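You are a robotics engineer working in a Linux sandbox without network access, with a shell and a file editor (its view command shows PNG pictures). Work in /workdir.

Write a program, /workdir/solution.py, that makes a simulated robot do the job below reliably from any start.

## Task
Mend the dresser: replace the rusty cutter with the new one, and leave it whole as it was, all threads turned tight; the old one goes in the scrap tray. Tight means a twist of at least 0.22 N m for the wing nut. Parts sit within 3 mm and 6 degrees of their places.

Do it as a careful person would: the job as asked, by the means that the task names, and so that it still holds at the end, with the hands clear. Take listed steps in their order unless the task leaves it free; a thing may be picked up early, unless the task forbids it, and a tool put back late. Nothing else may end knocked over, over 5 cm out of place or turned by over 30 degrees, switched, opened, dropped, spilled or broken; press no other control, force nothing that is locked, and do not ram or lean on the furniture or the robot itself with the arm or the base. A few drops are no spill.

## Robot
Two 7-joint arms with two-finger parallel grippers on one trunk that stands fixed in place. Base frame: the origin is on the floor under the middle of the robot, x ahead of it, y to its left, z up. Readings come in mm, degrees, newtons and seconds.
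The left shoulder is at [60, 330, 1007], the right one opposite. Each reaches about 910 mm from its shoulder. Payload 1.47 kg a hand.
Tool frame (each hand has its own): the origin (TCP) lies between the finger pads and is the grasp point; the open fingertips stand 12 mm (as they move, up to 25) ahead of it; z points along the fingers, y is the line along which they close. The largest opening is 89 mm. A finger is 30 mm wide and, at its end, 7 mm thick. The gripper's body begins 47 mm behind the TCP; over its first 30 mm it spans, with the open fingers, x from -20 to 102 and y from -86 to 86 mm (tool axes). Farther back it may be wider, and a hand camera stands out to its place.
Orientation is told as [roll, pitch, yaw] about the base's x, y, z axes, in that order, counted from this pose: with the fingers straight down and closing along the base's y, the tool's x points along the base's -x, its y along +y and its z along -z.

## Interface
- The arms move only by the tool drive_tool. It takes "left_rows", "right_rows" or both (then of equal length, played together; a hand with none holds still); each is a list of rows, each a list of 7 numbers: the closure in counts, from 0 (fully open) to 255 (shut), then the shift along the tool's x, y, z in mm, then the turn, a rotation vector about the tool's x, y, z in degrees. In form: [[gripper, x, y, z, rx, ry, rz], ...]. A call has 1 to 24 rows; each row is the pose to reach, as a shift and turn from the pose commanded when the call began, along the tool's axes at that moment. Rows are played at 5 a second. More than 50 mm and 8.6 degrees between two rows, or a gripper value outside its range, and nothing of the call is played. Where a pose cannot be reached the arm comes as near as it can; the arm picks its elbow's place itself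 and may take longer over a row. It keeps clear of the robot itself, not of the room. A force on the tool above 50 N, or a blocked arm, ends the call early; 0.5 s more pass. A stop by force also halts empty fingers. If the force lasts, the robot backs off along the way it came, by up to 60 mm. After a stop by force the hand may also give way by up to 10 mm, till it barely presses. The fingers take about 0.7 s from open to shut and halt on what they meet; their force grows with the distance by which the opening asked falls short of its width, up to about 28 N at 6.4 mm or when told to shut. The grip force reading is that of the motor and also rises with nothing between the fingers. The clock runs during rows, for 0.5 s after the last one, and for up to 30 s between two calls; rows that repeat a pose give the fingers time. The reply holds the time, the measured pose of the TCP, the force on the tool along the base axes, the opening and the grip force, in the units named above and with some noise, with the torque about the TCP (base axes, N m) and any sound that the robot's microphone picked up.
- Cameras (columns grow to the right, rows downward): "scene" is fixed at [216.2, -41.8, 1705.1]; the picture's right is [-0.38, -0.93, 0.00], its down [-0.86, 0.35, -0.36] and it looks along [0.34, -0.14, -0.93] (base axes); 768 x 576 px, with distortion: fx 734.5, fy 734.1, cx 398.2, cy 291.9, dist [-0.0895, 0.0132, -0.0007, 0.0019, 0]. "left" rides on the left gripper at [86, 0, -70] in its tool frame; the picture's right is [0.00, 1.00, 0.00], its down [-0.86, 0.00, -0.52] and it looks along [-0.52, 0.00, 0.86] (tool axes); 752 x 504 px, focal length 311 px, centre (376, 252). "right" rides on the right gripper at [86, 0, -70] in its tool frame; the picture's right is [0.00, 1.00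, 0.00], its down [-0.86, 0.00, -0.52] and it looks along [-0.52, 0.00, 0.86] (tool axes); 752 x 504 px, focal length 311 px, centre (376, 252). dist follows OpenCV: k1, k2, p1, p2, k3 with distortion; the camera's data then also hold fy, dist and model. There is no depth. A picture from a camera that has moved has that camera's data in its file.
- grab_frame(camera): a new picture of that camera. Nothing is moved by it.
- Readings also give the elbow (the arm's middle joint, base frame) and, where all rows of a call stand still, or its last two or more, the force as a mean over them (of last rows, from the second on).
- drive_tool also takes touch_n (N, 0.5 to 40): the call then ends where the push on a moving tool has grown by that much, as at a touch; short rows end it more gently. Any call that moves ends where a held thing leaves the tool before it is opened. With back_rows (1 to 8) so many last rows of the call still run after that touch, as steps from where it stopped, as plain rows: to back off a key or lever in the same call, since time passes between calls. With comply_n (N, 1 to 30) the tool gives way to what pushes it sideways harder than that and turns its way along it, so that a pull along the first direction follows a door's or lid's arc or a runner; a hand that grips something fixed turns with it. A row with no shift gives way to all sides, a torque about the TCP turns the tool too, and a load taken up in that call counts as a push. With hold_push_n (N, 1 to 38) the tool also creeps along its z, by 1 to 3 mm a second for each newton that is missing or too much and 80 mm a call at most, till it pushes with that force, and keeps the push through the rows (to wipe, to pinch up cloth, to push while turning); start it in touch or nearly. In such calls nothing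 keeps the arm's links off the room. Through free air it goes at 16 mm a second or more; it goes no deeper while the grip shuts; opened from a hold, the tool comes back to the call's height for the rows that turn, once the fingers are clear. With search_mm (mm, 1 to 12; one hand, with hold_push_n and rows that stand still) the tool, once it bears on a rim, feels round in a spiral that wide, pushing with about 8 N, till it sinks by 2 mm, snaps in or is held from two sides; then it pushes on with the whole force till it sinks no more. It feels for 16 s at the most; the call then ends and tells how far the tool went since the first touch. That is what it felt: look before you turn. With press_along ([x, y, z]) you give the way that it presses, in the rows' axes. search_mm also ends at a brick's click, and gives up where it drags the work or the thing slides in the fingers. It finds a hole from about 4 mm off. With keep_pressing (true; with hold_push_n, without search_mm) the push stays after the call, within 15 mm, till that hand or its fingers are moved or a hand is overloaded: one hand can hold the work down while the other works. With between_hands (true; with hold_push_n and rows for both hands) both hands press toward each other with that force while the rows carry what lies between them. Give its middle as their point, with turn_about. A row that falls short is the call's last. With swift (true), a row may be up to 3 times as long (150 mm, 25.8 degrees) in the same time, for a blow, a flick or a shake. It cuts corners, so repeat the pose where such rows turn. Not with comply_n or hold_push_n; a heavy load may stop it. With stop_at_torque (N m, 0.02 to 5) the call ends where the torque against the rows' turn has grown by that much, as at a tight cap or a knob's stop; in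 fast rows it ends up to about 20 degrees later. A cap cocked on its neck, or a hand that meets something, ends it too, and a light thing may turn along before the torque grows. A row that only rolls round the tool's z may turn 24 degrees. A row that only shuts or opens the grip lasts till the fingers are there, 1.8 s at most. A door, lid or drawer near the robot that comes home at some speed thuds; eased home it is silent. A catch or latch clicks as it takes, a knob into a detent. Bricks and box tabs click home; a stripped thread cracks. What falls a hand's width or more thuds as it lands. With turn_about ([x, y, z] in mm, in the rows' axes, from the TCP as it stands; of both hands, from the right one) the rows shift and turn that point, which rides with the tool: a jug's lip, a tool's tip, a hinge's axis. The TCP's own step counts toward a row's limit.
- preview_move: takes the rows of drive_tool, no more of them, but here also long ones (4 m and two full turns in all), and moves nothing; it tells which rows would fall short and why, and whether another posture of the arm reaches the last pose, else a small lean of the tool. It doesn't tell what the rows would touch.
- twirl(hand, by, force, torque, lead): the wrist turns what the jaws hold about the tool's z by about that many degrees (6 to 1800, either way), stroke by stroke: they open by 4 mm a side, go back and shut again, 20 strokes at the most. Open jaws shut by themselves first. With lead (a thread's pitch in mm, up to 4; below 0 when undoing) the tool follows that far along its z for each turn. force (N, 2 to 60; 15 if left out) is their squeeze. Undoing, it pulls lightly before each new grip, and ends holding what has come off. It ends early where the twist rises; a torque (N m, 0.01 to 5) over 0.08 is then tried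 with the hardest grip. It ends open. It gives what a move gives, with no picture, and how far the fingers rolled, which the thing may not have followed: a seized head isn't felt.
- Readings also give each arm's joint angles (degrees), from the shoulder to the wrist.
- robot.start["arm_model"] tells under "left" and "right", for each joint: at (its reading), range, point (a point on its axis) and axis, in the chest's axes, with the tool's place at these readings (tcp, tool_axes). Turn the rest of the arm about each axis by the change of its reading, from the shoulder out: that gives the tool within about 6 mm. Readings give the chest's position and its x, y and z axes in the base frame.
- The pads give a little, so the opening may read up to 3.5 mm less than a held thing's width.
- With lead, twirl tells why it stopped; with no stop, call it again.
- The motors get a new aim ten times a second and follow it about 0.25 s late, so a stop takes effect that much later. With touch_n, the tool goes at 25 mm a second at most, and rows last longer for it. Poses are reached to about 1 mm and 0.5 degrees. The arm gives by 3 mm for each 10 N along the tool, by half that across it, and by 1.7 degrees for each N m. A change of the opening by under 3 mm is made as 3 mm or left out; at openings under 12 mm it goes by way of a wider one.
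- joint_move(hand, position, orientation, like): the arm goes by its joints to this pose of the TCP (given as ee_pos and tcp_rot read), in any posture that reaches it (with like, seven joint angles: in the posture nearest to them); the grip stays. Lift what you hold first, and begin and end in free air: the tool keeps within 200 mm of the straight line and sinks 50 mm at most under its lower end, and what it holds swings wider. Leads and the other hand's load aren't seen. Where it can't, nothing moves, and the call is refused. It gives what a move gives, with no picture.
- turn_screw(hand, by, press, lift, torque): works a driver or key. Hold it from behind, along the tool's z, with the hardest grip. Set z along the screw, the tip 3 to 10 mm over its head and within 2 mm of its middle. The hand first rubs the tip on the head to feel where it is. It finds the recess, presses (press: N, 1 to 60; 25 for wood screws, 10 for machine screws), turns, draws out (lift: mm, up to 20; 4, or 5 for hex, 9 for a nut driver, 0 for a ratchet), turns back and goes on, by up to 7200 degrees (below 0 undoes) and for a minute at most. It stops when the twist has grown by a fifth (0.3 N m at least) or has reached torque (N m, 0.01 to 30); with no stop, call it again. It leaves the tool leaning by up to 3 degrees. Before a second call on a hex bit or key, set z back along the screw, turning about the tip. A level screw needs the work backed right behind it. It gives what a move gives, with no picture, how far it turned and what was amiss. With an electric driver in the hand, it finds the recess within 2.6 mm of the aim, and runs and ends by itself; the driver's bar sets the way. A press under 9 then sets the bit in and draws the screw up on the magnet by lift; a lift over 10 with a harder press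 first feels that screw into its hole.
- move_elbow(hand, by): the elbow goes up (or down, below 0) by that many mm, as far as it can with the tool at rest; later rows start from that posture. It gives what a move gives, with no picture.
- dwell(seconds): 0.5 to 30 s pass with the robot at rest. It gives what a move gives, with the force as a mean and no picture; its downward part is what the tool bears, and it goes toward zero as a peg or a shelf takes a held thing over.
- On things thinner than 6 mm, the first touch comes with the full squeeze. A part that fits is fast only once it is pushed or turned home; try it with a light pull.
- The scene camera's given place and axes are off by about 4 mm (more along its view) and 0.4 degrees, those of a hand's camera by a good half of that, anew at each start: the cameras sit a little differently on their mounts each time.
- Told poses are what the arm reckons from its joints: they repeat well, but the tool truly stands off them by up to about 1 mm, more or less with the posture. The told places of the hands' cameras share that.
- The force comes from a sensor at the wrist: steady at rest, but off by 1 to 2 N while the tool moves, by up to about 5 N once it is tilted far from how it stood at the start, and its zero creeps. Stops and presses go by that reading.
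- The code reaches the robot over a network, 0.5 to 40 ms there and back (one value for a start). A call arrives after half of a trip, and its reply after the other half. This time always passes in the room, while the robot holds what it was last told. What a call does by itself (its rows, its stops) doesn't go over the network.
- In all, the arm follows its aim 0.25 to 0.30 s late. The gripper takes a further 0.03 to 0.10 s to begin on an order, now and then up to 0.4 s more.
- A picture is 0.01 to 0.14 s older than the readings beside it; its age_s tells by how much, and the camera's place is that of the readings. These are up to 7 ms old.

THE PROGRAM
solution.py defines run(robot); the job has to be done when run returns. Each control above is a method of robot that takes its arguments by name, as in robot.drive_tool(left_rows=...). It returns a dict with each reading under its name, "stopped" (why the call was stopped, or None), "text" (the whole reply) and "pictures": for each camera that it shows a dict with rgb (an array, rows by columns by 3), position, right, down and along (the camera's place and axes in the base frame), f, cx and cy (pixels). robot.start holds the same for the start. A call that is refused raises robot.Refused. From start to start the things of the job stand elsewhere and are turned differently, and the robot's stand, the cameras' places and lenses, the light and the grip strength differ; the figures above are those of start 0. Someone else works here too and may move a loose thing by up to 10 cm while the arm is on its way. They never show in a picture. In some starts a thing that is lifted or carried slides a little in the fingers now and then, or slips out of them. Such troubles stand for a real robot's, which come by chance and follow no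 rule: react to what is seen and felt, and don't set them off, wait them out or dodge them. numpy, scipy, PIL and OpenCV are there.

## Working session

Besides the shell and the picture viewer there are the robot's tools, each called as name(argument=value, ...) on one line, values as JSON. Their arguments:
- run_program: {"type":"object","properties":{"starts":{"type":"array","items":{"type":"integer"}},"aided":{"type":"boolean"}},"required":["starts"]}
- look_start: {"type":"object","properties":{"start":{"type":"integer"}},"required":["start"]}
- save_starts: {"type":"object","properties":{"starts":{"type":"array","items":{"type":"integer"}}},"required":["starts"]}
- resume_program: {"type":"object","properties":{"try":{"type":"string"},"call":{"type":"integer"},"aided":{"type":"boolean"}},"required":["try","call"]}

Start 0 reads:
time: 0.0
left_ee_pos: [390.5, 31.6, 1070.9]
left_tcp_rot: [0.1, 0.0, -0.1]
left_wrist_force: [0.0, 0.0, 0.0]
left_moment: [0.0, 0.0, 0.0]
left_opening: 88.8
left_finger_force: 0.1
left_joint angles: [35.9, -6.7, 5.8, 107.2, 0.6, 79.5, -138.5]
left_elbow: [70.9, 315.0, 1303.9]
right_ee_pos: [374.5, -380.1, 1070.0]
right_tcp_rot: [0.2, -0.1, 0.1]
right_wrist_force: [0.0, 0.0, 0.0]
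right_moment: [0.0, 0.0, 0.0]
right_opening: 88.8
right_finger_force: 0.1
right_joint angles: [-58.8, -40.6, 34.2, 127.7, 21.7, 87.9, 147.6]
right_elbow: [2.9, -179.9, 1258.0]
chest position: [-0.1, -0.0, 1007.1]
chest axes: [[1.0, -0.0002, 0.0], [0.0002, 1.0, 0.0], [0.0, 0.0, 1.0]]
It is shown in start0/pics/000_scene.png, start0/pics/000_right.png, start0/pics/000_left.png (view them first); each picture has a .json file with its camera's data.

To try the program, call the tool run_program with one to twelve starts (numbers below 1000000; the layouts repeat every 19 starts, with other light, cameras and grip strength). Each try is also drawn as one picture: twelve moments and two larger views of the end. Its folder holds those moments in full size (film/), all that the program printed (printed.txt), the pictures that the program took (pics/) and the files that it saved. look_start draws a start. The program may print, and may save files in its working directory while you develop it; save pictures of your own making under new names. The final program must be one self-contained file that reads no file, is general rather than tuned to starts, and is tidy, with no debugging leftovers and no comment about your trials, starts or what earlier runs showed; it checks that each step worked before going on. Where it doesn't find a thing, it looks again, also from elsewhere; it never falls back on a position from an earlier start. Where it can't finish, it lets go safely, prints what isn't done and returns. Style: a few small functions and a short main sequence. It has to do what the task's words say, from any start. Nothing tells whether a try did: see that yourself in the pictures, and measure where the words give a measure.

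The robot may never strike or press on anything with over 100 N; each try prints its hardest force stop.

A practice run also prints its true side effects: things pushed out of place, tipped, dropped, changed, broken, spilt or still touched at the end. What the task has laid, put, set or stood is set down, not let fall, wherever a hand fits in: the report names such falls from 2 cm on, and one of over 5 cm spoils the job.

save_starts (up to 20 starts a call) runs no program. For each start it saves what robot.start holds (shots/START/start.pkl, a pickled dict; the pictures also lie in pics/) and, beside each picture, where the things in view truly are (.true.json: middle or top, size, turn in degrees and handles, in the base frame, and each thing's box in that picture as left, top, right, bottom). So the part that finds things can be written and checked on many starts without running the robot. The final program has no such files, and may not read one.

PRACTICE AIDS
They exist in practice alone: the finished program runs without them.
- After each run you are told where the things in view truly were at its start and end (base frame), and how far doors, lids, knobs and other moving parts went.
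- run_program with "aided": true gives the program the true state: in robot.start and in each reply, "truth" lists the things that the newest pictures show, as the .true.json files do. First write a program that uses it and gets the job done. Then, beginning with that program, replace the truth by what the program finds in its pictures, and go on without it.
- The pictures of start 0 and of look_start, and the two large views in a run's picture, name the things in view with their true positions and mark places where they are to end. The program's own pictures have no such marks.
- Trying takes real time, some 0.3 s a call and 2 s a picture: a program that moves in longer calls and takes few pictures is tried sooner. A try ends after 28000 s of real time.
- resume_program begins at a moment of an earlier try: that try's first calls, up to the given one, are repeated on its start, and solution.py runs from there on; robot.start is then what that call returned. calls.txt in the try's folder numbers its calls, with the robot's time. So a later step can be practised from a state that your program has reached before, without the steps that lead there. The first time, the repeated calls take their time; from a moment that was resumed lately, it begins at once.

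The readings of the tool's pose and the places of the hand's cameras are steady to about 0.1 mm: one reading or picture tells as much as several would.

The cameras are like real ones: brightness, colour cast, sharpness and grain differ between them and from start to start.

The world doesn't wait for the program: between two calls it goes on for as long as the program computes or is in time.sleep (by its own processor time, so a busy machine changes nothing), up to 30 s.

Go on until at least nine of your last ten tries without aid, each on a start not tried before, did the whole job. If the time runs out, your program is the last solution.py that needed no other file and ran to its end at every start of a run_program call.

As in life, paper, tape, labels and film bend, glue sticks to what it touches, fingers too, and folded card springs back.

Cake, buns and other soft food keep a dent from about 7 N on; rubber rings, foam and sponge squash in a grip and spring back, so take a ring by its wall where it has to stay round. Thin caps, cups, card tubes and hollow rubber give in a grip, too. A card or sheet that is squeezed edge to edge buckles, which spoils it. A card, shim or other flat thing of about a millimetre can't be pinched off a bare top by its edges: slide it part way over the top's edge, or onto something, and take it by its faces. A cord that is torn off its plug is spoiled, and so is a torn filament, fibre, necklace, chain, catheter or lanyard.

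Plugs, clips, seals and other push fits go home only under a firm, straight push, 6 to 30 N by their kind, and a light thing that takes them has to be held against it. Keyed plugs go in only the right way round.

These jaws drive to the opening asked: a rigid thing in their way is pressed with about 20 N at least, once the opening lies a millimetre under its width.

```bash
cd /workdir; ls -laR . | head -50; cat start0/pics/*.json
```

```text
.:
total 16
drwxr-xr-x  4 agent agent 4096 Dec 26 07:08 .
drwxr-xr-x 22 root  root  4096 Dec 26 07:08 ..
drwxr-xr-x  2 agent agent 4096 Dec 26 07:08 pics
drwxr-xr-x  3 agent agent 4096 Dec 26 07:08 start0

./pics:
total 8
drwxr-xr-x 2 agent agent 4096 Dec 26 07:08 .
drwxr-xr-x 4 agent agent 4096 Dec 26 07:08 ..

./start0:
total 12
drwxr-xr-x 3 agent agent 4096 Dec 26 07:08 .
drwxr-xr-x 4 agent agent 4096 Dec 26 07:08 ..
drwxr-xr-x 2 agent agent 4096 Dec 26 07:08 pics

./start0/pics:
total 1856
drwxr-xr-x 2 agent agent   4096 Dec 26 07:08 .
drwxr-xr-x 3 agent agent   4096 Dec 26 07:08 ..
-rw-r--r-- 1 agent agent    194 Jan  1  1970 000_left.json
-rw-r--r-- 1 agent agent 648299 Jan  1  1970 000_left.png
-rw-r--r-- 1 agent agent    195 Jan  1  1970 000_right.json
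-rw-r--r-- 1 agent agent 580513 Jan  1  1970 000_right.png
-rw-r--r-- 1 agent agent    275 Jan  1  1970 000_scene.json
-rw-r--r-- 1 agent agent 643273 Jan  1  1970 000_scene.png
{"position": [303.9, 32.0, 1140.8], "right": [0.0018, 1.0, -0.0004], "down": [0.8562, -0.0014, 0.5165], "along": [0.5165, -0.0013, -0.8562], "f": 311.4, "cx": 376.0, "cy": 252.0, "age_s": 0.043}{"position": [289.5, -379.7, 1140.3], "right": [-0.0005, 1.0, 0.0024], "down": [0.8561, -0.0008, 0.5167], "along": [0.5167, 0.0023, -0.8561], "f": 311.4, "cx": 376.0, "cy": 252.0, "age_s": 0.043}{"position": [216.2, -41.8, 1705.1], "right": [-0.3776, -0.926, 0.0], "down": [-0.8624, 0.3517, -0.3642], "along": [0.3373, -0.1375, -0.9313], "f": 734.5, "cx": 398.2, "cy": 291.9, "fy": 734.1, "dist": [-0.0895, 0.0132, -0.0007, 0.0019, 0], "model": "radial", "age_s": 0.053}
```

View /workdir/start0/pics/000_scene.png

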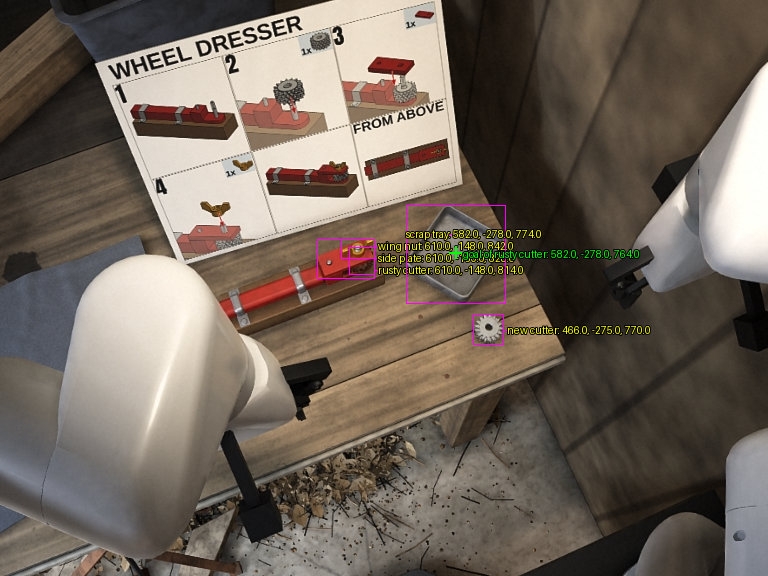

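View /workdir/start0/pics/000_right.png

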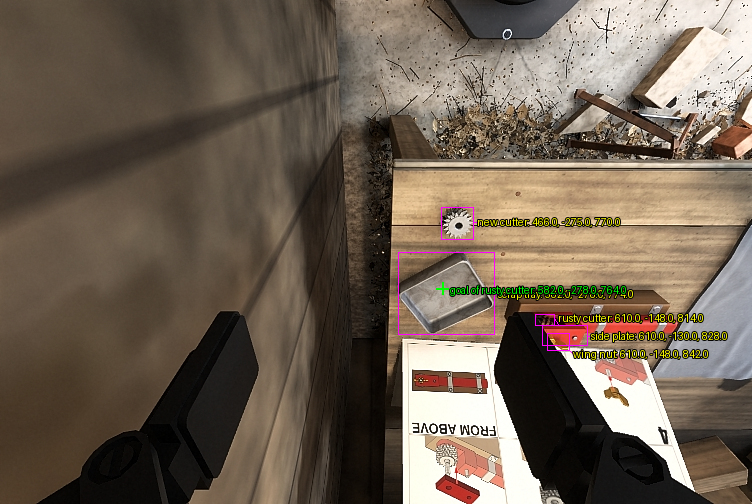

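View /workdir/start0/pics/000_left.png

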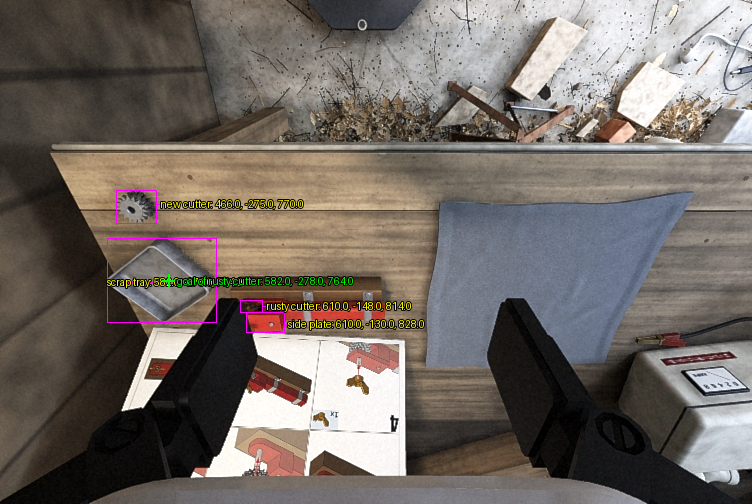

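save_starts(starts=[0,1,2,3,4,5,6,7,8,9,10,11,12,13,14,15,16,17,18])

```text
shots/0: start.pkl, pics/000_scene.true.json, pics/000_right.true.json, pics/000_left.true.json
shots/1: start.pkl, pics/000_scene.true.json, pics/000_right.true.json, pics/000_left.true.json
shots/2: start.pkl, pics/000_scene.true.json, pics/000_right.true.json, pics/000_left.true.json
shots/3: start.pkl, pics/000_scene.true.json, pics/000_right.true.json, pics/000_left.true.json
shots/4: start.pkl, pics/000_scene.true.json, pics/000_right.true.json, pics/000_left.true.json
shots/5: start.pkl, pics/000_scene.true.json, pics/000_right.true.json, pics/000_left.true.json
shots/6: start.pkl, pics/000_scene.true.json, pics/000_right.true.json, pics/000_left.true.json
shots/7: start.pkl, pics/000_scene.true.json, pics/000_right.true.json, pics/000_left.true.json
shots/8: start.pkl, pics/000_scene.true.json, pics/000_right.true.json, pics/000_left.true.json
shots/9: start.pkl, pics/000_scene.true.json, pics/000_right.true.json, pics/000_left.true.json
shots/10: start.pkl, pics/000_scene.true.json, pics/000_right.true.json, pics/000_left.true.json
shots/11: start.pkl, pics/000_scene.true.json, pics/000_right.true.json, pics/000_left.true.json
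shots/12: start.pkl, pics/000_scene.true.json, pics/000_right.true.json, pics/000_left.true.json
shots/13: start.pkl, pics/000_scene.true.json, pics/000_right.true.json, pics/000_left.true.json
shots/14: start.pkl, pics/000_scene.true.json, pics/000_right.true.json, pics/000_left.true.json
shots/15: start.pkl, pics/000_scene.true.json, pics/000_right.true.json, pics/000_left.true.json
shots/16: start.pkl, pics/000_scene.true.json, pics/000_right.true.json, pics/000_left.true.json
shots/17: start.pkl, pics/000_scene.true.json, pics/000_right.true.json, pics/000_left.true.json
shots/18: start.pkl, pics/000_scene.true.json, pics/000_right.true.json, pics/000_left.true.json
```

```bash
cd /workdir; python3 -c "
from PIL import Image
im=Image.open('start0/pics/000_scene.png'); im.crop((90,0,480,340)).resize((1560,1360),Image.LANCZOS).save('/tmp/z.png')"; nproc; free -g; python3 -V; pip list 2>/dev/null
```

```text
2
               total        used        free      shared  buff/cache   available
Mem:               3           0           3           0           0           3
Swap:              0           0           0
Python 3.13.15
```

View /tmp/z.png

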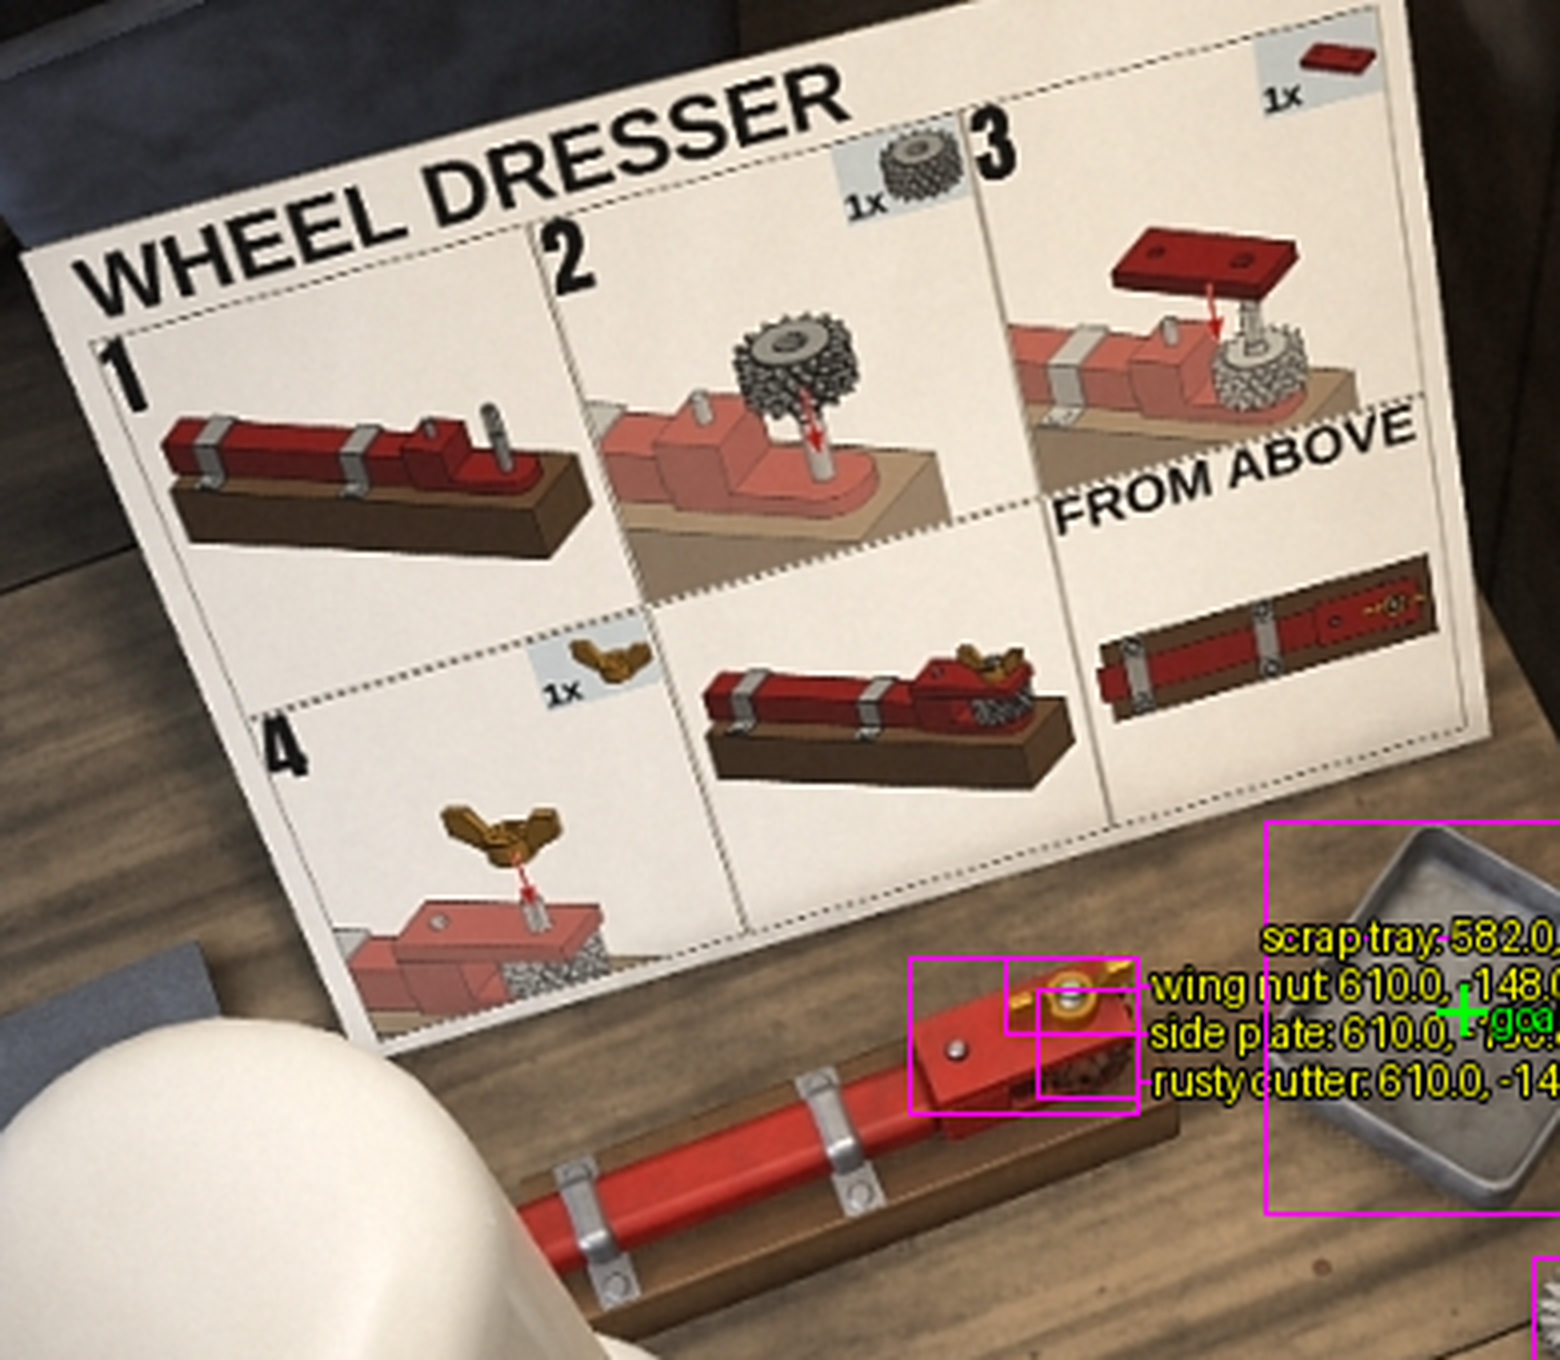

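```bash
cd /workdir; cat shots/0/pics/000_scene.true.json; echo; python3 -c "
import pickle,json
s=pickle.load(open('shots/0/start.pkl','rb'))
for k,v in s.items():
    if k!='pictures': print(k,v)
for c,p in s['pictures'].items(): print(c,{k:(v if k!='rgb' else v.shape) for k,v in p.items()})
"; python3 -c "
import numpy,scipy,cv2,PIL;print(numpy.__version__,scipy.__version__,cv2.__version__,PIL.__version__)"
```

```text
{"time_s": 0.0, "things": [{"name": "new cutter", "centre": [466.0, -275.0, 770.0], "size": [38.0, 38.0, 20.0], "yaw": 118.0, "tilt": 0, "foot_top_z": [760.0, 780.0], "box": [473, 314, 503, 344]}, {"name": "side plate", "centre": [610.0, -130.0, 828.0], "size": [68.0, 30.0, 8.0], "yaw": -90.0, "tilt": 0, "foot_top_z": [824.0, 832.0], "box": [317, 239, 374, 278]}, {"name": "wing nut", "centre": [610.0, -148.0, 842.0], "size": [42.0, 17.0, 21.0], "yaw": -90.0, "tilt": 0, "foot_top_z": [832.0, 853.0], "box": [341, 239, 374, 258]}, {"name": "rusty cutter", "centre": [610.0, -148.0, 814.0], "size": [38.0, 38.0, 20.0], "yaw": -90.0, "tilt": 0, "foot_top_z": [804.0, 824.0], "box": [349, 247, 374, 274]}, {"name": "scrap tray", "top": [582.0, -278.0, 764.0], "size": [104.0, 94.0], "yaw": 124.0}, {"name": "scrap tray", "centre": [582.0, -278.0, 774.0], "size": [110.0, 100.0, 28.0], "yaw": 124.0, "tilt": 0, "foot_top_z": [760.0, 788.0], "box": [406, 205, 505, 303]}]}
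stopped None
text time: 0.0
left_ee_pos: [390.5, 31.6, 1070.9]
left_tcp_rot: [0.1, 0.0, -0.1]
left_wrist_force: [0.0, 0.0, 0.0]
left_moment: [0.0, 0.0, 0.0]
left_opening: 88.8
left_finger_force: 0.1
left_joint angles: [35.9, -6.7, 5.8, 107.2, 0.6, 79.5, -138.5]
left_elbow: [70.9, 315.0, 1303.9]
right_ee_pos: [374.5, -380.1, 1070.0]
right_tcp_rot: [0.2, -0.1, 0.1]
right_wrist_force: [0.0, 0.0, 0.0]
right_moment: [0.0, 0.0, 0.0]
right_opening: 88.8
right_finger_force: 0.1
right_joint angles: [-58.8, -40.6, 34.2, 127.7, 21.7, 87.9, 147.6]
right_elbow: [2.9, -179.9, 1258.0]
chest position: [-0.1, -0.0, 1007.1]
chest axes: [[1.0, -0.0002, 0.0], [0.0002, 1.0, 0.0], [0.0, 0.0, 1.0]]
time 0.0
left_ee_pos [390.5, 31.6, 1070.9]
left_tcp_rot [0.1, 0.0, -0.1]
left_wrist_force [0.0, 0.0, 0.0]
left_moment [0.0, 0.0, 0.0]
left_opening 88.8
left_finger_force 0.1
left_joint angles [35.9, -6.7, 5.8, 107.2, 0.6, 79.5, -138.5]
left_elbow [70.9, 315.0, 1303.9]
right_ee_pos [374.5, -380.1, 1070.0]
right_tcp_rot [0.2, -0.1, 0.1]
right_wrist_force [0.0, 0.0, 0.0]
right_moment [0.0, 0.0, 0.0]
right_opening 88.8
right_finger_force 0.1
right_joint angles [-58.8, -40.6, 34.2, 127.7, 21.7, 87.9, 147.6]
right_elbow [2.9, -179.9, 1258.0]
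chest position [-0.1, -0.0, 1007.1]
chest axes [[1.0, -0.0002, 0.0], [0.0002, 1.0, 0.0], [0.0, 0.0, 1.0]]
arm_model {'left': {'at': [35.86, -6.7, 5.82, 107.18, 0.63, 79.5, -138.51], 'range': [[-175.0, 175.0], [-116.0, 118.0], [-175.0, 175.0], [-3.0, 181.0], [-175.0, 175.0], [-95.0, 178.0], [-175.0, 175.0]], 'point': [[60.0, 330.0, 0.0], [60.0, 330.0, 0.0], [32.3, 350.0, 291.0], [71.2, 315.3, 297.1], [333.3, 82.0, 310.8], [333.3, 82.0, 310.8], [390.3, 31.7, 213.7]], 'axis': [[0.0, 0.0, -1.0], [0.5858, 0.8104, 0.0], [0.0945, -0.0683, -0.9932], [0.6645, 0.7472, 0.0118], [-0.7362, 0.6517, 0.1825], [0.663, 0.7486, 0.001], [-0.0004, -0.001, 1.0]], 'slides': [False, False, False, False, False, False, False], 'tcp': [390.3, 31.9, 63.9], 'tool_axes': [[-1.0, 0.0007, -0.0004], [0.0007, 1.0, 0.001], [0.0004, 0.001, -1.0]]}, 'right': {'at': [-58.78, -40.58, 34.22, 127.66, 21.68, 87.88, 147.59], 'range': [[-175.0, 175.0], [-116.0, 118.0], [-175.0, 175.0], [-3.0, 181.0], [-175.0, 175.0], [-95.0, 178.0], [-175.0, 175.0]], 'point': [[60.0, -330.0, 0.0], [60.0, -330.0, 0.0], [-38.8, -167.0, 222.5], [3.5, -179.9, 250.8], [310.3, -340.4, 309.8], [310.3, -340.4, 309.8], [374.6, -380.7, 212.7]], 'axis': [[0.0, 0.0, 1.0], [0.8551, 0.5184, 0.0], [-0.3372, 0.5563, 0.7595], [0.4857, 0.7939, -0.3658], [0.8445, -0.5343, -0.0382], [0.5348, 0.845, 0.0036], [0.0009, 0.0037, -1.0]], 'slides': [False, False, False, False, False, False, False], 'tcp': [374.7, -380.1, 62.9], 'tool_axes': [[-1.0, -0.0015, -0.001], [-0.0015, 1.0, 0.0037], [0.0009, 0.0037, -1.0]]}}
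scene {'position': array([ 216.2,  -41.8, 1705.1]), 'right': array([-0.3776, -0.926 ,  0.    ]), 'down': array([-0.8624,  0.3517, -0.3642]), 'along': array([ 0.3373, -0.1375, -0.9313]), 'f': 734.5, 'cx': 398.2, 'cy': 291.9, 'fy': 734.1, 'dist': array([-0.0895,  0.0132, -0.0007,  0.0019,  0.    ]), 'model': 'radial', 'age_s': 0.053, 'rgb': (576, 768, 3)}
right {'position': array([ 289.5, -379.7, 1140.3]), 'right': array([-5.0e-04,  1.0e+00,  2.4e-03]), 'down': array([ 8.561e-01, -8.000e-04,  5.167e-01]), 'along': array([ 0.5167,  0.0023, -0.8561]), 'f': 311.4, 'cx': 376.0, 'cy': 252.0, 'age_s': 0.043, 'rgb': (504, 752, 3)}
left {'position': array([ 303.9,   32. , 1140.8]), 'right': array([ 1.8e-03,  1.0e+00, -4.0e-04]), 'down': array([ 0.8562, -0.0014,  0.5165]), 'along': array([ 0.5165, -0.0013, -0.8562]), 'f': 311.4, 'cx': 376.0, 'cy': 252.0, 'age_s': 0.043, 'rgb': (504, 752, 3)}
2.3.5 1.16.1 4.12.0 12.3.0
```

```bash
cd /workdir; python3 -c "
from PIL import Image
for k,rng in enumerate([range(0,6),range(6,12),range(12,19)]):
    M=Image.new('RGB',(640*3,480*((len(rng)+2)//3)))
    for j,i in enumerate(rng):
        M.paste(Image.open(f'shots/{i}/pics/000_scene.png').resize((640,480)),(640*(j%3),480*(j//3)))
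    M.save(f'/tmp/m{k}.png')
"
```

```text
(no output)
```

View /tmp/m0.png

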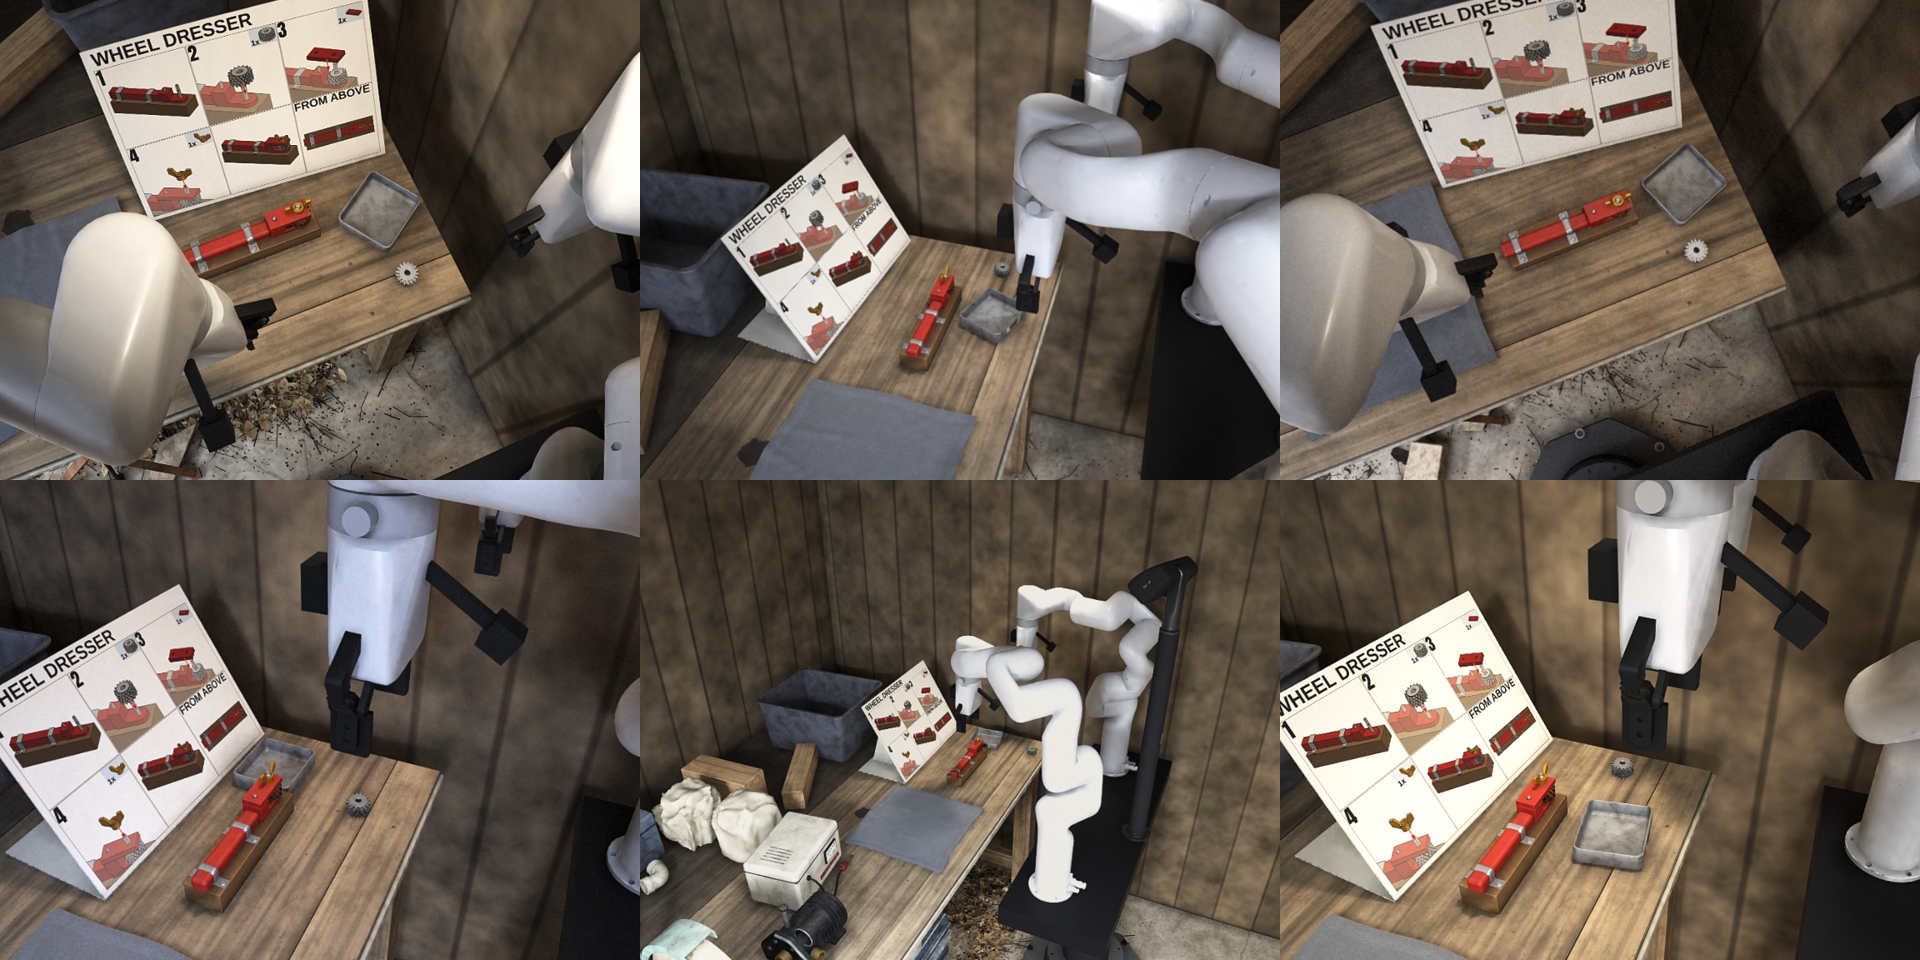

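```bash
cd /workdir; python3 -c "
import pickle,json,glob
for i in range(19):
    s=pickle.load(open(f'shots/{i}/start.pkl','rb'))
    T={}
    for c in ['scene','left','right']:
        for t in json.load(open(f'shots/{i}/pics/000_{c}.true.json'))['things']:
            if 'centre' in t: T[t['name']]=(t['centre'],t['yaw'],t['size'])
    print(i,'L',s['left_ee_pos'],s['left_tcp_rot'],'R',s['right_ee_pos'],s['right_tcp_rot'],'cam',s['pictures']['scene']['position'], s['pictures']['scene']['f'],s['pictures']['left']['f'],s['pictures']['right']['f'], s['chest position'])
    print('    ',' | '.join(f'{k} {v[0]} {v[1]}'+(str(v[2]) if k=='scrap tray' else '') for k,v in sorted(T.items())))
"
```

```text
0 L [390.5, 31.6, 1070.9] [0.1, 0.0, -0.1] R [374.5, -380.1, 1070.0] [0.2, -0.1, 0.1] cam [ 216.2  -41.8 1705.1] 734.5 311.4 311.4 [-0.1, -0.0, 1007.1]
     new cutter [466.0, -275.0, 770.0] 118.0 | rusty cutter [610.0, -148.0, 814.0] -90.0 | scrap tray [582.0, -278.0, 774.0] 124.0[110.0, 100.0, 28.0] | side plate [610.0, -130.0, 828.0] -90.0 | wing nut [610.0, -148.0, 842.0] -90.0Traceback (most recent call last):
  File "<string>", line 8, in <module>
    if 'centre' in t: T[t['name']]=(t['centre'],t['yaw'],t['size'])
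                                                ~^^^^^^^
KeyError: 'yaw'
```

```bash
cd /workdir; python3 -c "
from PIL import Image
for c in ['left','right']:
    M=Image.new('RGB',(400*5,268*4))
    for j in range(19):
        M.paste(Image.open(f'shots/{j}/pics/000_{c}.png').resize((400,268)),(400*(j%5),268*(j//5)))
    M.save(f'/tmp/m{c}.png')
"
```

```text
(no output)
```

View /tmp/mright.png

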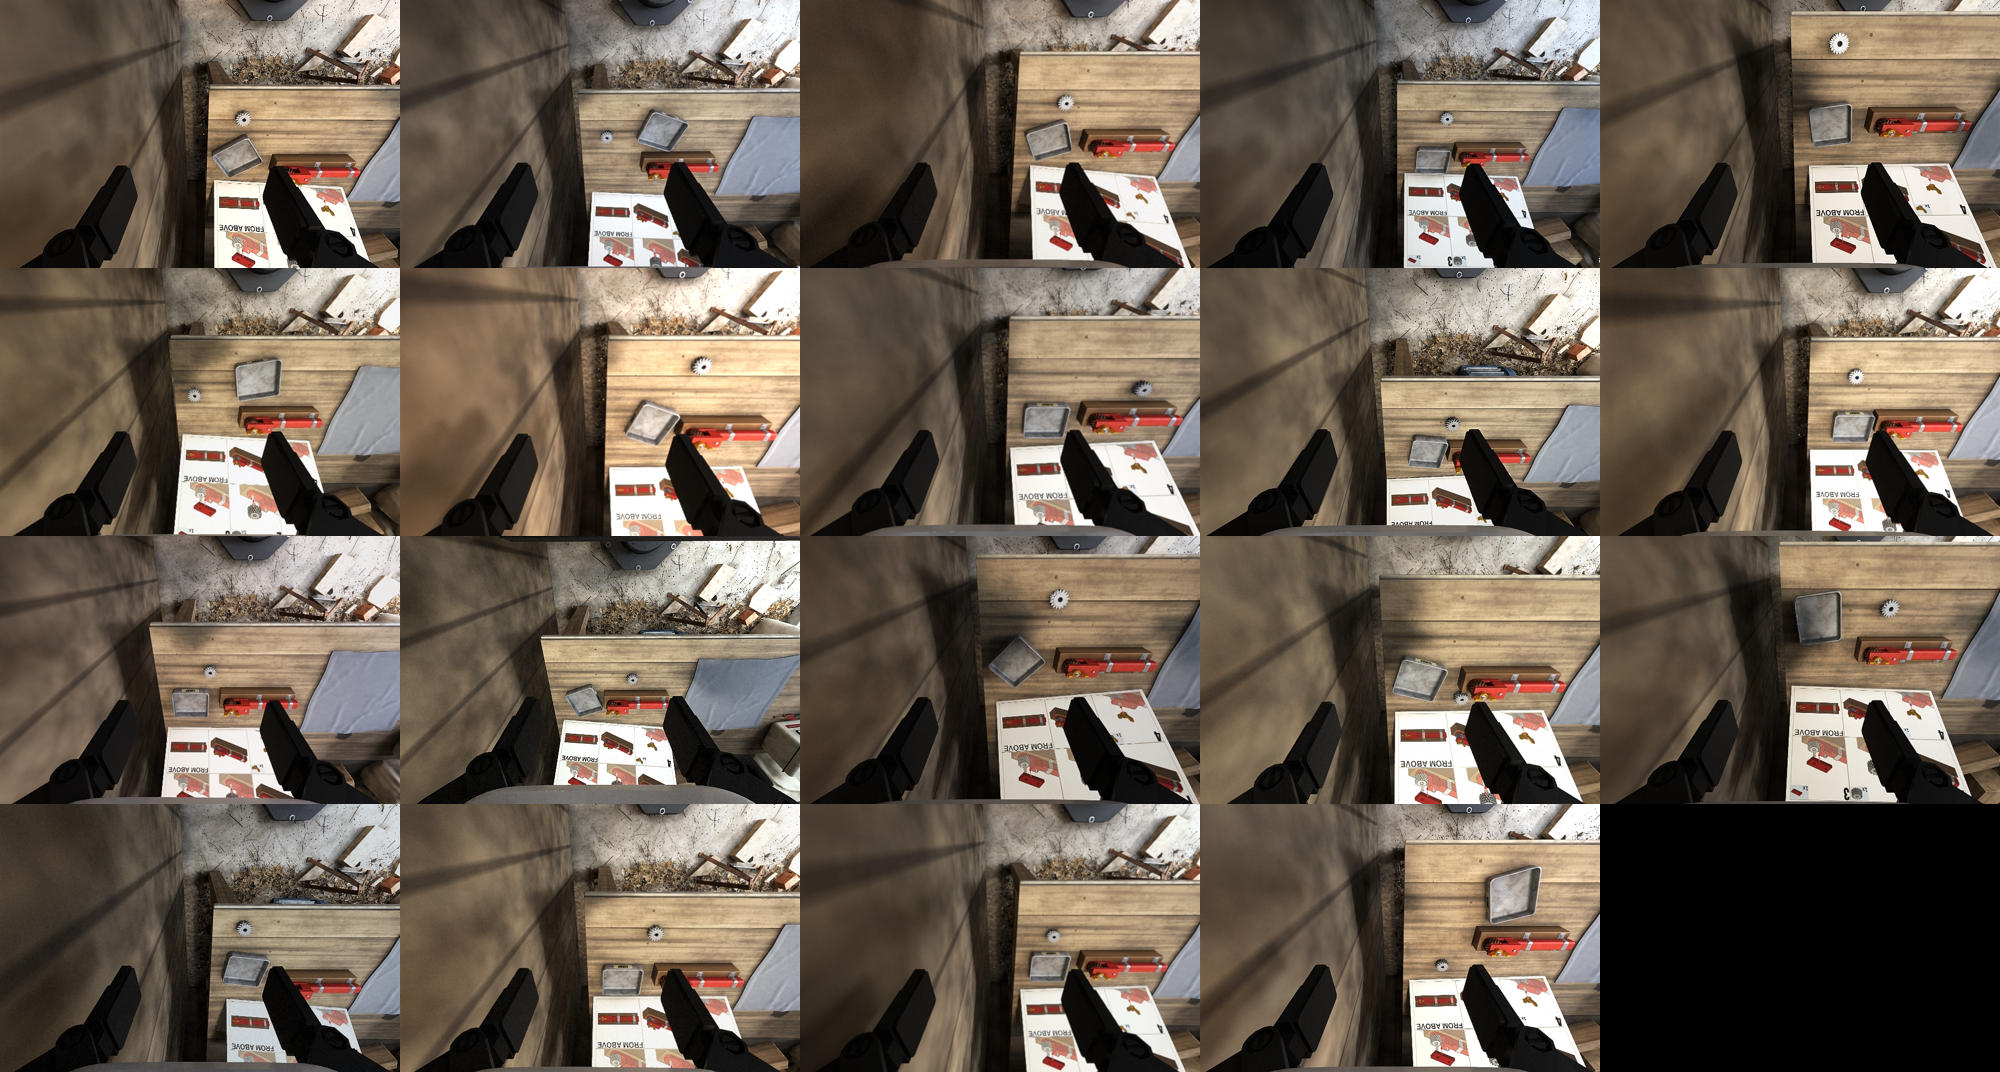

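```bash
cd /workdir; python3 -c "
import pickle,json,glob
for i in range(19):
    s=pickle.load(open(f'shots/{i}/start.pkl','rb'))
    T={}
    for c in ['scene','left','right']:
        for t in json.load(open(f'shots/{i}/pics/000_{c}.true.json'))['things']:
            if 'centre' in t: T[t['name']]=([int(x) for x in t['centre']],t.get('yaw'),t['size'])
    print(i,'L',s['left_ee_pos'],'R',s['right_ee_pos'],s['right_tcp_rot'],'cam',s['pictures']['scene']['position'], s['pictures']['scene']['f'],s['pictures']['left']['f'],s['pictures']['right']['f'], s['chest position'][2])
    print('    ',' | '.join(f'{k} {v[0]} {v[1]}'+(str(v[2]) if k=='scrap tray' else '') for k,v in sorted(T.items())))
print({k:v for k,v in s['pictures']['right'].items() if k!='rgb'})
print(set(str(t['size'])+t['name'] for i in range(19) for c in ['scene','left','right'] for t in json.load(open(f'shots/{i}/pics/000_{c}.true.json'))['things']))
"
```

```text
0 L [390.5, 31.6, 1070.9] R [374.5, -380.1, 1070.0] [0.2, -0.1, 0.1] cam [ 216.2  -41.8 1705.1] 734.5 311.4 311.4 1007.1
     new cutter [466, -275, 770] 118.0 | rusty cutter [610, -148, 814] -90.0 | scrap tray [582, -278, 774] 124.0[110.0, 100.0, 28.0] | side plate [610, -130, 828] -90.0 | wing nut [610, -148, 842] -90.0Traceback (most recent call last):
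  File "<string>", line 8, in <module>
    if 'centre' in t: T[t['name']]=([int(x) for x in t['centre']],t.get('yaw'),t['size'])
                                                                               ~^^^^^^^^
KeyError: 'size'
```

```bash
cd /workdir; cat shots/1/pics/000_left.true.json; echo; python3 -c "
import pickle,json,glob
for i in range(19):
    s=pickle.load(open(f'shots/{i}/start.pkl','rb'))
    T={}
    for c in ['scene','left','right']:
        for t in json.load(open(f'shots/{i}/pics/000_{c}.true.json'))['things']:
            if 'centre' in t and 'size' in t: T[t['name']]=([int(x) for x in t['centre']],t.get('yaw'),t['size'])
    print(i,'L',s['left_ee_pos'],'R',s['right_ee_pos'],s['right_tcp_rot'],'cam',s['pictures']['scene']['position'], s['pictures']['scene']['f'],s['pictures']['left']['f'],s['pictures']['right']['f'], s['chest position'][2])
    print('    ',' | '.join(f'{k} {v[0]} {v[1]}'+(str(v[2]) if k=='scrap tray' else '') for k,v in sorted(T.items())))
print({k:v for k,v in s['pictures']['right'].items() if k!='rgb'})
print(set(str(t.get('size'))+t['name'] for i in range(19) for c in ['scene','left','right'] for t in json.load(open(f'shots/{i}/pics/000_{c}.true.json'))['things']))
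"
```

```text
{"time_s": 0.0, "things": [{"name": "new cutter", "centre": [521.0, -283.0, 770.0], "size": [38.0, 38.0, 20.0], "yaw": 95.0, "tilt": 0, "foot_top_z": [760.0, 780.0], "box": [91, 235, 130, 264]}, {"name": "side plate", "centre": [610.0, -130.0, 828.0], "size": [68.0, 30.0, 8.0], "yaw": -90.0, "tilt": 0, "foot_top_z": [824.0, 832.0], "box": [190, 316, 219, 330]}, {"name": "wing nut", "centre": [610.0, -148.0, 842.0], "size": [42.0, 17.0, 21.0], "yaw": -90.0, "tilt": 0, "foot_top_z": [832.0, 853.0], "box": [182, 324, 211, 340]}, {"name": "rusty cutter", "centre": [610.0, -148.0, 814.0], "size": [38.0, 38.0, 20.0], "yaw": -90.0, "tilt": 0, "foot_top_z": [804.0, 824.0], "box": [196, 305, 222, 316]}, {"name": "scrap tray", "top": [501.0, -132.0, 764.0], "size": [104.0, 94.0], "yaw": -109.0}, {"name": "scrap tray", "centre": [501.0, -132.0, 774.0], "size": [110.0, 100.0, 28.0], "yaw": -109.0, "tilt": 0, "foot_top_z": [760.0, 788.0], "box": [166, 193, 261, 282]}, {"name": "microfibre cloth", "centre": [621.0, 279.0, 763.0], "corners": [[785.0, 125.0, 763.0], [770.0, 448.0, 765.0], [447.0, 440.0, 763.0], [462.0, 116.0, 764.0]], "top_z": 766.0, "own_corners": [[447.0, 440.0, 763.0], [462.0, 116.0, 764.0], [785.0, 125.0, 763.0], [770.0, 448.0, 765.0]], "lies_open": 1.0, "box": [392, 199, 646, 372]}]}
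0 L [390.5, 31.6, 1070.9] R [374.5, -380.1, 1070.0] [0.2, -0.1, 0.1] cam [ 216.2  -41.8 1705.1] 734.5 311.4 311.4 1007.1
     new cutter [466, -275, 770] 118.0 | rusty cutter [610, -148, 814] -90.0 | scrap tray [582, -278, 774] 124.0[110.0, 100.0, 28.0] | side plate [610, -130, 828] -90.0 | wing nut [610, -148, 842] -90.0
1 L [380.6, 87.9, 1076.0] R [350.9, -302.3, 1108.0] [0.1, 0.0, 0.1] cam [ 267.4  752.  1658.7] 734.5 311.4 311.4 1007.1
     new cutter [521, -283, 770] 95.0 | rusty cutter [610, -148, 814] -90.0 | scrap tray [501, -132, 774] -109.0[110.0, 100.0, 28.0] | side plate [610, -130, 828] -90.0 | wing nut [610, -148, 842] -90.0
2 L [463.3, 9.2, 1092.0] R [394.9, -504.6, 1089.7] [0.0, 0.1, 0.1] cam [ 312.8 -142.3 1741.1] 734.5 311.4 311.4 1006.9
     new cutter [453, -342, 770] -50.0 | rusty cutter [560, -248, 814] -90.0 | scrap tray [563, -367, 774] 110.0[110.0, 100.0, 28.0] | side plate [560, -230, 828] -90.0 | wing nut [560, -248, 842] -90.0
3 L [391.6, 5.1, 1133.1] R [365.7, -406.1, 1140.3] [0.0, -0.1, 0.0] cam [ 257.2  407.5 1403.4] 734.5 311.4 311.4 1006.7
     new cutter [493, -265, 770] 41.0 | rusty cutter [610, -198, 814] -90.0 | side plate [610, -180, 828] -90.0 | wing nut [610, -198, 842] -90.0
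4 L [462.0, 28.0, 1014.1] R [413.8, -343.7, 1073.7] [-0.1, 0.1, -0.2] cam [-278.4 1540.9 1963.6] 734.5 311.4 311.4 1007.0
     leaflet [762, -104, 893] -89.0 | new cutter [345, -265, 770] 177.0 | rusty cutter [510, -148, 814] -90.0 | scrap tray [525, -265, 774] -172.0[110.0, 100.0, 28.0] | side plate [510, -130, 828] -90.0 | wing nut [510, -148, 842] -90.0
5 L [319.0, 30.9, 1143.7] R [356.4, -340.1, 1099.5] [0.1, 0.0, 0.0] cam [ 213.6  423.5 1380.6] 734.5 311.4 311.4 1006.8
     new cutter [490, -354, 770] 25.0 | rusty cutter [560, -198, 814] -90.0 | scrap tray [444, -192, 774] -80.0[110.0, 100.0, 28.0] | side plate [560, -180, 828] -90.0 | wing nut [560, -198, 842] -90.0
6 L [457.9, 67.5, 1037.0] R [416.0, -424.5, 1043.0] [0.0, 0.0, 0.0] cam [ 230.6  -80.3 1724.7] 621.1 311.4 311.4 1007.0
     new cutter [448, -211, 770] 5.0 | rusty cutter [610, -198, 814] -90.0 | scrap tray [600, -296, 774] -21.0[110.0, 100.0, 28.0] | side plate [610, -180, 828] -90.0 | wing nut [610, -198, 842] -90.0
7 L [386.7, 63.0, 1058.9] R [454.2, -429.6, 1050.5] [0.0, -0.1, -0.2] cam [ 305.4  431.3 1359.2] 734.5 311.4 311.4 1007.0
     new cutter [545, -94, 770] -84.0 | rusty cutter [610, -198, 814] -90.0 | scrap tray [635, -312, 774] -90.0[110.0, 100.0, 28.0] | side plate [610, -180, 828] -90.0 | wing nut [610, -198, 842] -90.0
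8 L [381.0, 91.7, 1112.8] R [421.7, -315.0, 1048.7] [-0.1, 0.1, 0.1] cam [ 329.1  374.6 1517.9] 734.5 311.4 311.4 1006.9
     new cutter [617, -172, 770] 61.0 | rusty cutter [710, -148, 814] -90.0 | scrap tray [720, -233, 774] 173.0[110.0, 100.0, 28.0] | side plate [710, -130, 828] -90.0 | wing nut [710, -148, 842] -90.0
9 L [318.6, -30.2, 1144.0] R [357.2, -479.8, 1085.7] [0.0, 0.0, 0.0] cam [ 311.   383.5 1406.6] 734.5 311.4 311.4 1007.1
     new cutter [429, -345, 770] -68.0 | rusty cutter [560, -248, 814] -90.0 | scrap tray [587, -332, 774] -90.0[110.0, 100.0, 28.0] | side plate [560, -230, 828] -90.0 | wing nut [560, -248, 842] -90.0
10 L [319.2, 28.7, 1143.4] R [367.3, -281.8, 1095.9] [0.0, 0.0, 0.0] cam [ 301.6  289.5 1555.9] 734.5 311.4 311.4 1007.0
     new cutter [522, -255, 770] -172.0 | rusty cutter [610, -198, 814] -90.0 | scrap tray [635, -312, 774] -90.0[110.0, 100.0, 28.0] | side plate [610, -180, 828] -90.0 | wing nut [610, -198, 842] -90.0
11 L [462.5, 16.5, 1091.0] R [313.9, -233.9, 1142.2] [0.0, 0.0, -0.1] cam [ 119.8  730.6 1493.8] 734.5 311.4 311.4 1007.0
     new cutter [530, -132, 770] -134.0 | rusty cutter [610, -198, 814] -90.0 | side plate [610, -180, 828] -90.0 | wing nut [610, -198, 842] -90.0
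12 L [389.1, -42.5, 1048.4] R [399.6, -412.3, 1073.1] [0.0, 0.0, 0.0] cam [-299.5  392.4 1621.5] 734.5 311.4 311.4 1006.9
     leaflet [730, -205, 893] -84.0 | new cutter [370, -291, 770] 131.0 | rusty cutter [510, -248, 814] -90.0 | scrap tray [517, -373, 774] 137.0[110.0, 100.0, 28.0] | side plate [510, -230, 828] -90.0 | wing nut [510, -248, 842] -90.0
13 L [383.5, 80.7, 1122.0] R [470.8, -319.2, 1037.9] [0.0, 0.0, 0.0] cam [ 366.5  463.7 1405. ] 734.5 311.4 311.4 1006.9
     leaflet [823, -123, 893] -89.0 | new cutter [674, -160, 770] -146.0 | rusty cutter [610, -148, 814] -90.0 | scrap tray [612, -276, 774] -106.0[110.0, 100.0, 28.0] | side plate [610, -130, 828] -90.0 | wing nut [610, -148, 842] -90.0
14 L [389.3, 42.8, 1099.2] R [425.4, -318.0, 1092.5] [0.0, 0.0, -0.1] cam [ 259.   521.4 1336.8] 734.5 311.4 311.4 1006.9
     leaflet [739, -137, 893] -92.0 | new cutter [413, -117, 770] -146.0 | rusty cutter [510, -148, 814] -90.0 | scrap tray [436, -275, 774] 8.0[110.0, 100.0, 28.0] | side plate [510, -130, 828] -90.0 | wing nut [510, -148, 842] -90.0
15 L [462.6, 9.5, 1072.5] R [391.5, -490.4, 1053.8] [0.0, 0.0, 0.0] cam [ 369.2 -192.8 1763.1] 671.3 311.4 311.4 1007.0
     new cutter [493, -384, 770] 63.0 | rusty cutter [660, -248, 814] -90.0 | scrap tray [621, -367, 774] 82.0[110.0, 100.0, 28.0] | side plate [660, -230, 828] -90.0 | wing nut [660, -248, 842] -90.0
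16 L [382.9, 82.4, 1112.3] R [424.5, -323.8, 1049.8] [0.0, 0.0, 0.0] cam [ 373.7  468.5 1468.8] 734.5 311.4 311.4 1006.9
     new cutter [533, -190, 770] -151.0 | rusty cutter [660, -148, 814] -90.0 | scrap tray [685, -262, 774] -90.0[110.0, 100.0, 28.0] | side plate [660, -130, 828] -90.0 | wing nut [660, -148, 842] -90.0
17 L [319.6, -26.7, 1143.7] R [391.3, -507.4, 1088.3] [0.0, 0.0, 0.0] cam [ 290.5 -278.7 1734.7] 706.2 311.4 311.4 1007.1
     new cutter [530, -363, 770] 171.0 | rusty cutter [610, -248, 814] -90.0 | scrap tray [635, -362, 774] -90.0[110.0, 100.0, 28.0] | side plate [610, -230, 828] -90.0 | wing nut [610, -248, 842] -90.0
18 L [319.2, 30.0, 1143.3] R [420.9, -371.2, 1072.7] [0.0, -0.2, -0.2] cam [ 221.2  417.6 1441.5] 734.5 311.4 311.4 1006.8
     new cutter [656, -248, 770] -114.0 | rusty cutter [560, -148, 814] -90.0 | scrap tray [451, -121, 774] 16.0[110.0, 100.0, 28.0] | side plate [560, -130, 828] -90.0 | wing nut [560, -148, 842] -90.0
{'position': array([ 336.1, -370.8, 1142.8]), 'right': array([0.0036, 1.    , 0.0013]), 'down': array([ 0.8543, -0.0036,  0.5196]), 'along': array([ 5.196e-01, -8.000e-04, -8.543e-01]), 'f': 311.4, 'cx': 376.0, 'cy': 252.0, 'age_s': 0.072}
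{'[68.0, 30.0, 8.0]side plate', '[420.0, 193.0, 265.0]leaflet', '[38.0, 38.0, 20.0]rusty cutter', '[110.0, 100.0, 28.0]scrap tray', '[104.0, 94.0]scrap tray', '[38.0, 38.0, 20.0]new cutter', 'Nonemicrofibre cloth', '[42.0, 17.0, 21.0]wing nut'}
```

```bash
cd /workdir; python3 -c "
from PIL import Image
import json
M=Image.new('RGB',(640*3,480*2))
for j,i in enumerate([3,5,7,13,14,18]):
    im=Image.open(f'shots/{i}/pics/000_scene.png')
    T=json.load(open(f'shots/{i}/pics/000_scene.true.json'))['things']
    b=[t['box'] for t in T if t['name']=='side plate'][0]
    cx,cy=(b[0]+b[2])//2,(b[1]+b[3])//2
    M.paste(im.crop((cx-80,cy-60,cx+80,cy+60)).resize((640,480),Image.LANCZOS),(640*(j%3),480*(j//3)))
M.save('/tmp/m0.png')
"; cat shots/13/pics/000_*.true.json | tr '{' '\n' | grep leaf
```

```text
"name": "leaflet", "centre": [823.0, -123.0, 893.0], "size": [420.0, 193.0, 265.0], "yaw": -89.0, "tilt": 0, "foot_top_z": [760.0, 1025.0], "box": [126, 329, 381, 495]}]}
"name": "leaflet", "centre": [823.0, -123.0, 893.0], "size": [420.0, 193.0, 265.0], "yaw": -89.0, "tilt": 0, "foot_top_z": [760.0, 1025.0], "box": [366, 326, 720, 504]}]}
"name": "leaflet", "centre": [823.0, -123.0, 893.0], "size": [420.0, 193.0, 265.0], "yaw": -89.0, "tilt": 0, "foot_top_z": [760.0, 1025.0], "box": [99, 106, 423, 500]}]}
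```

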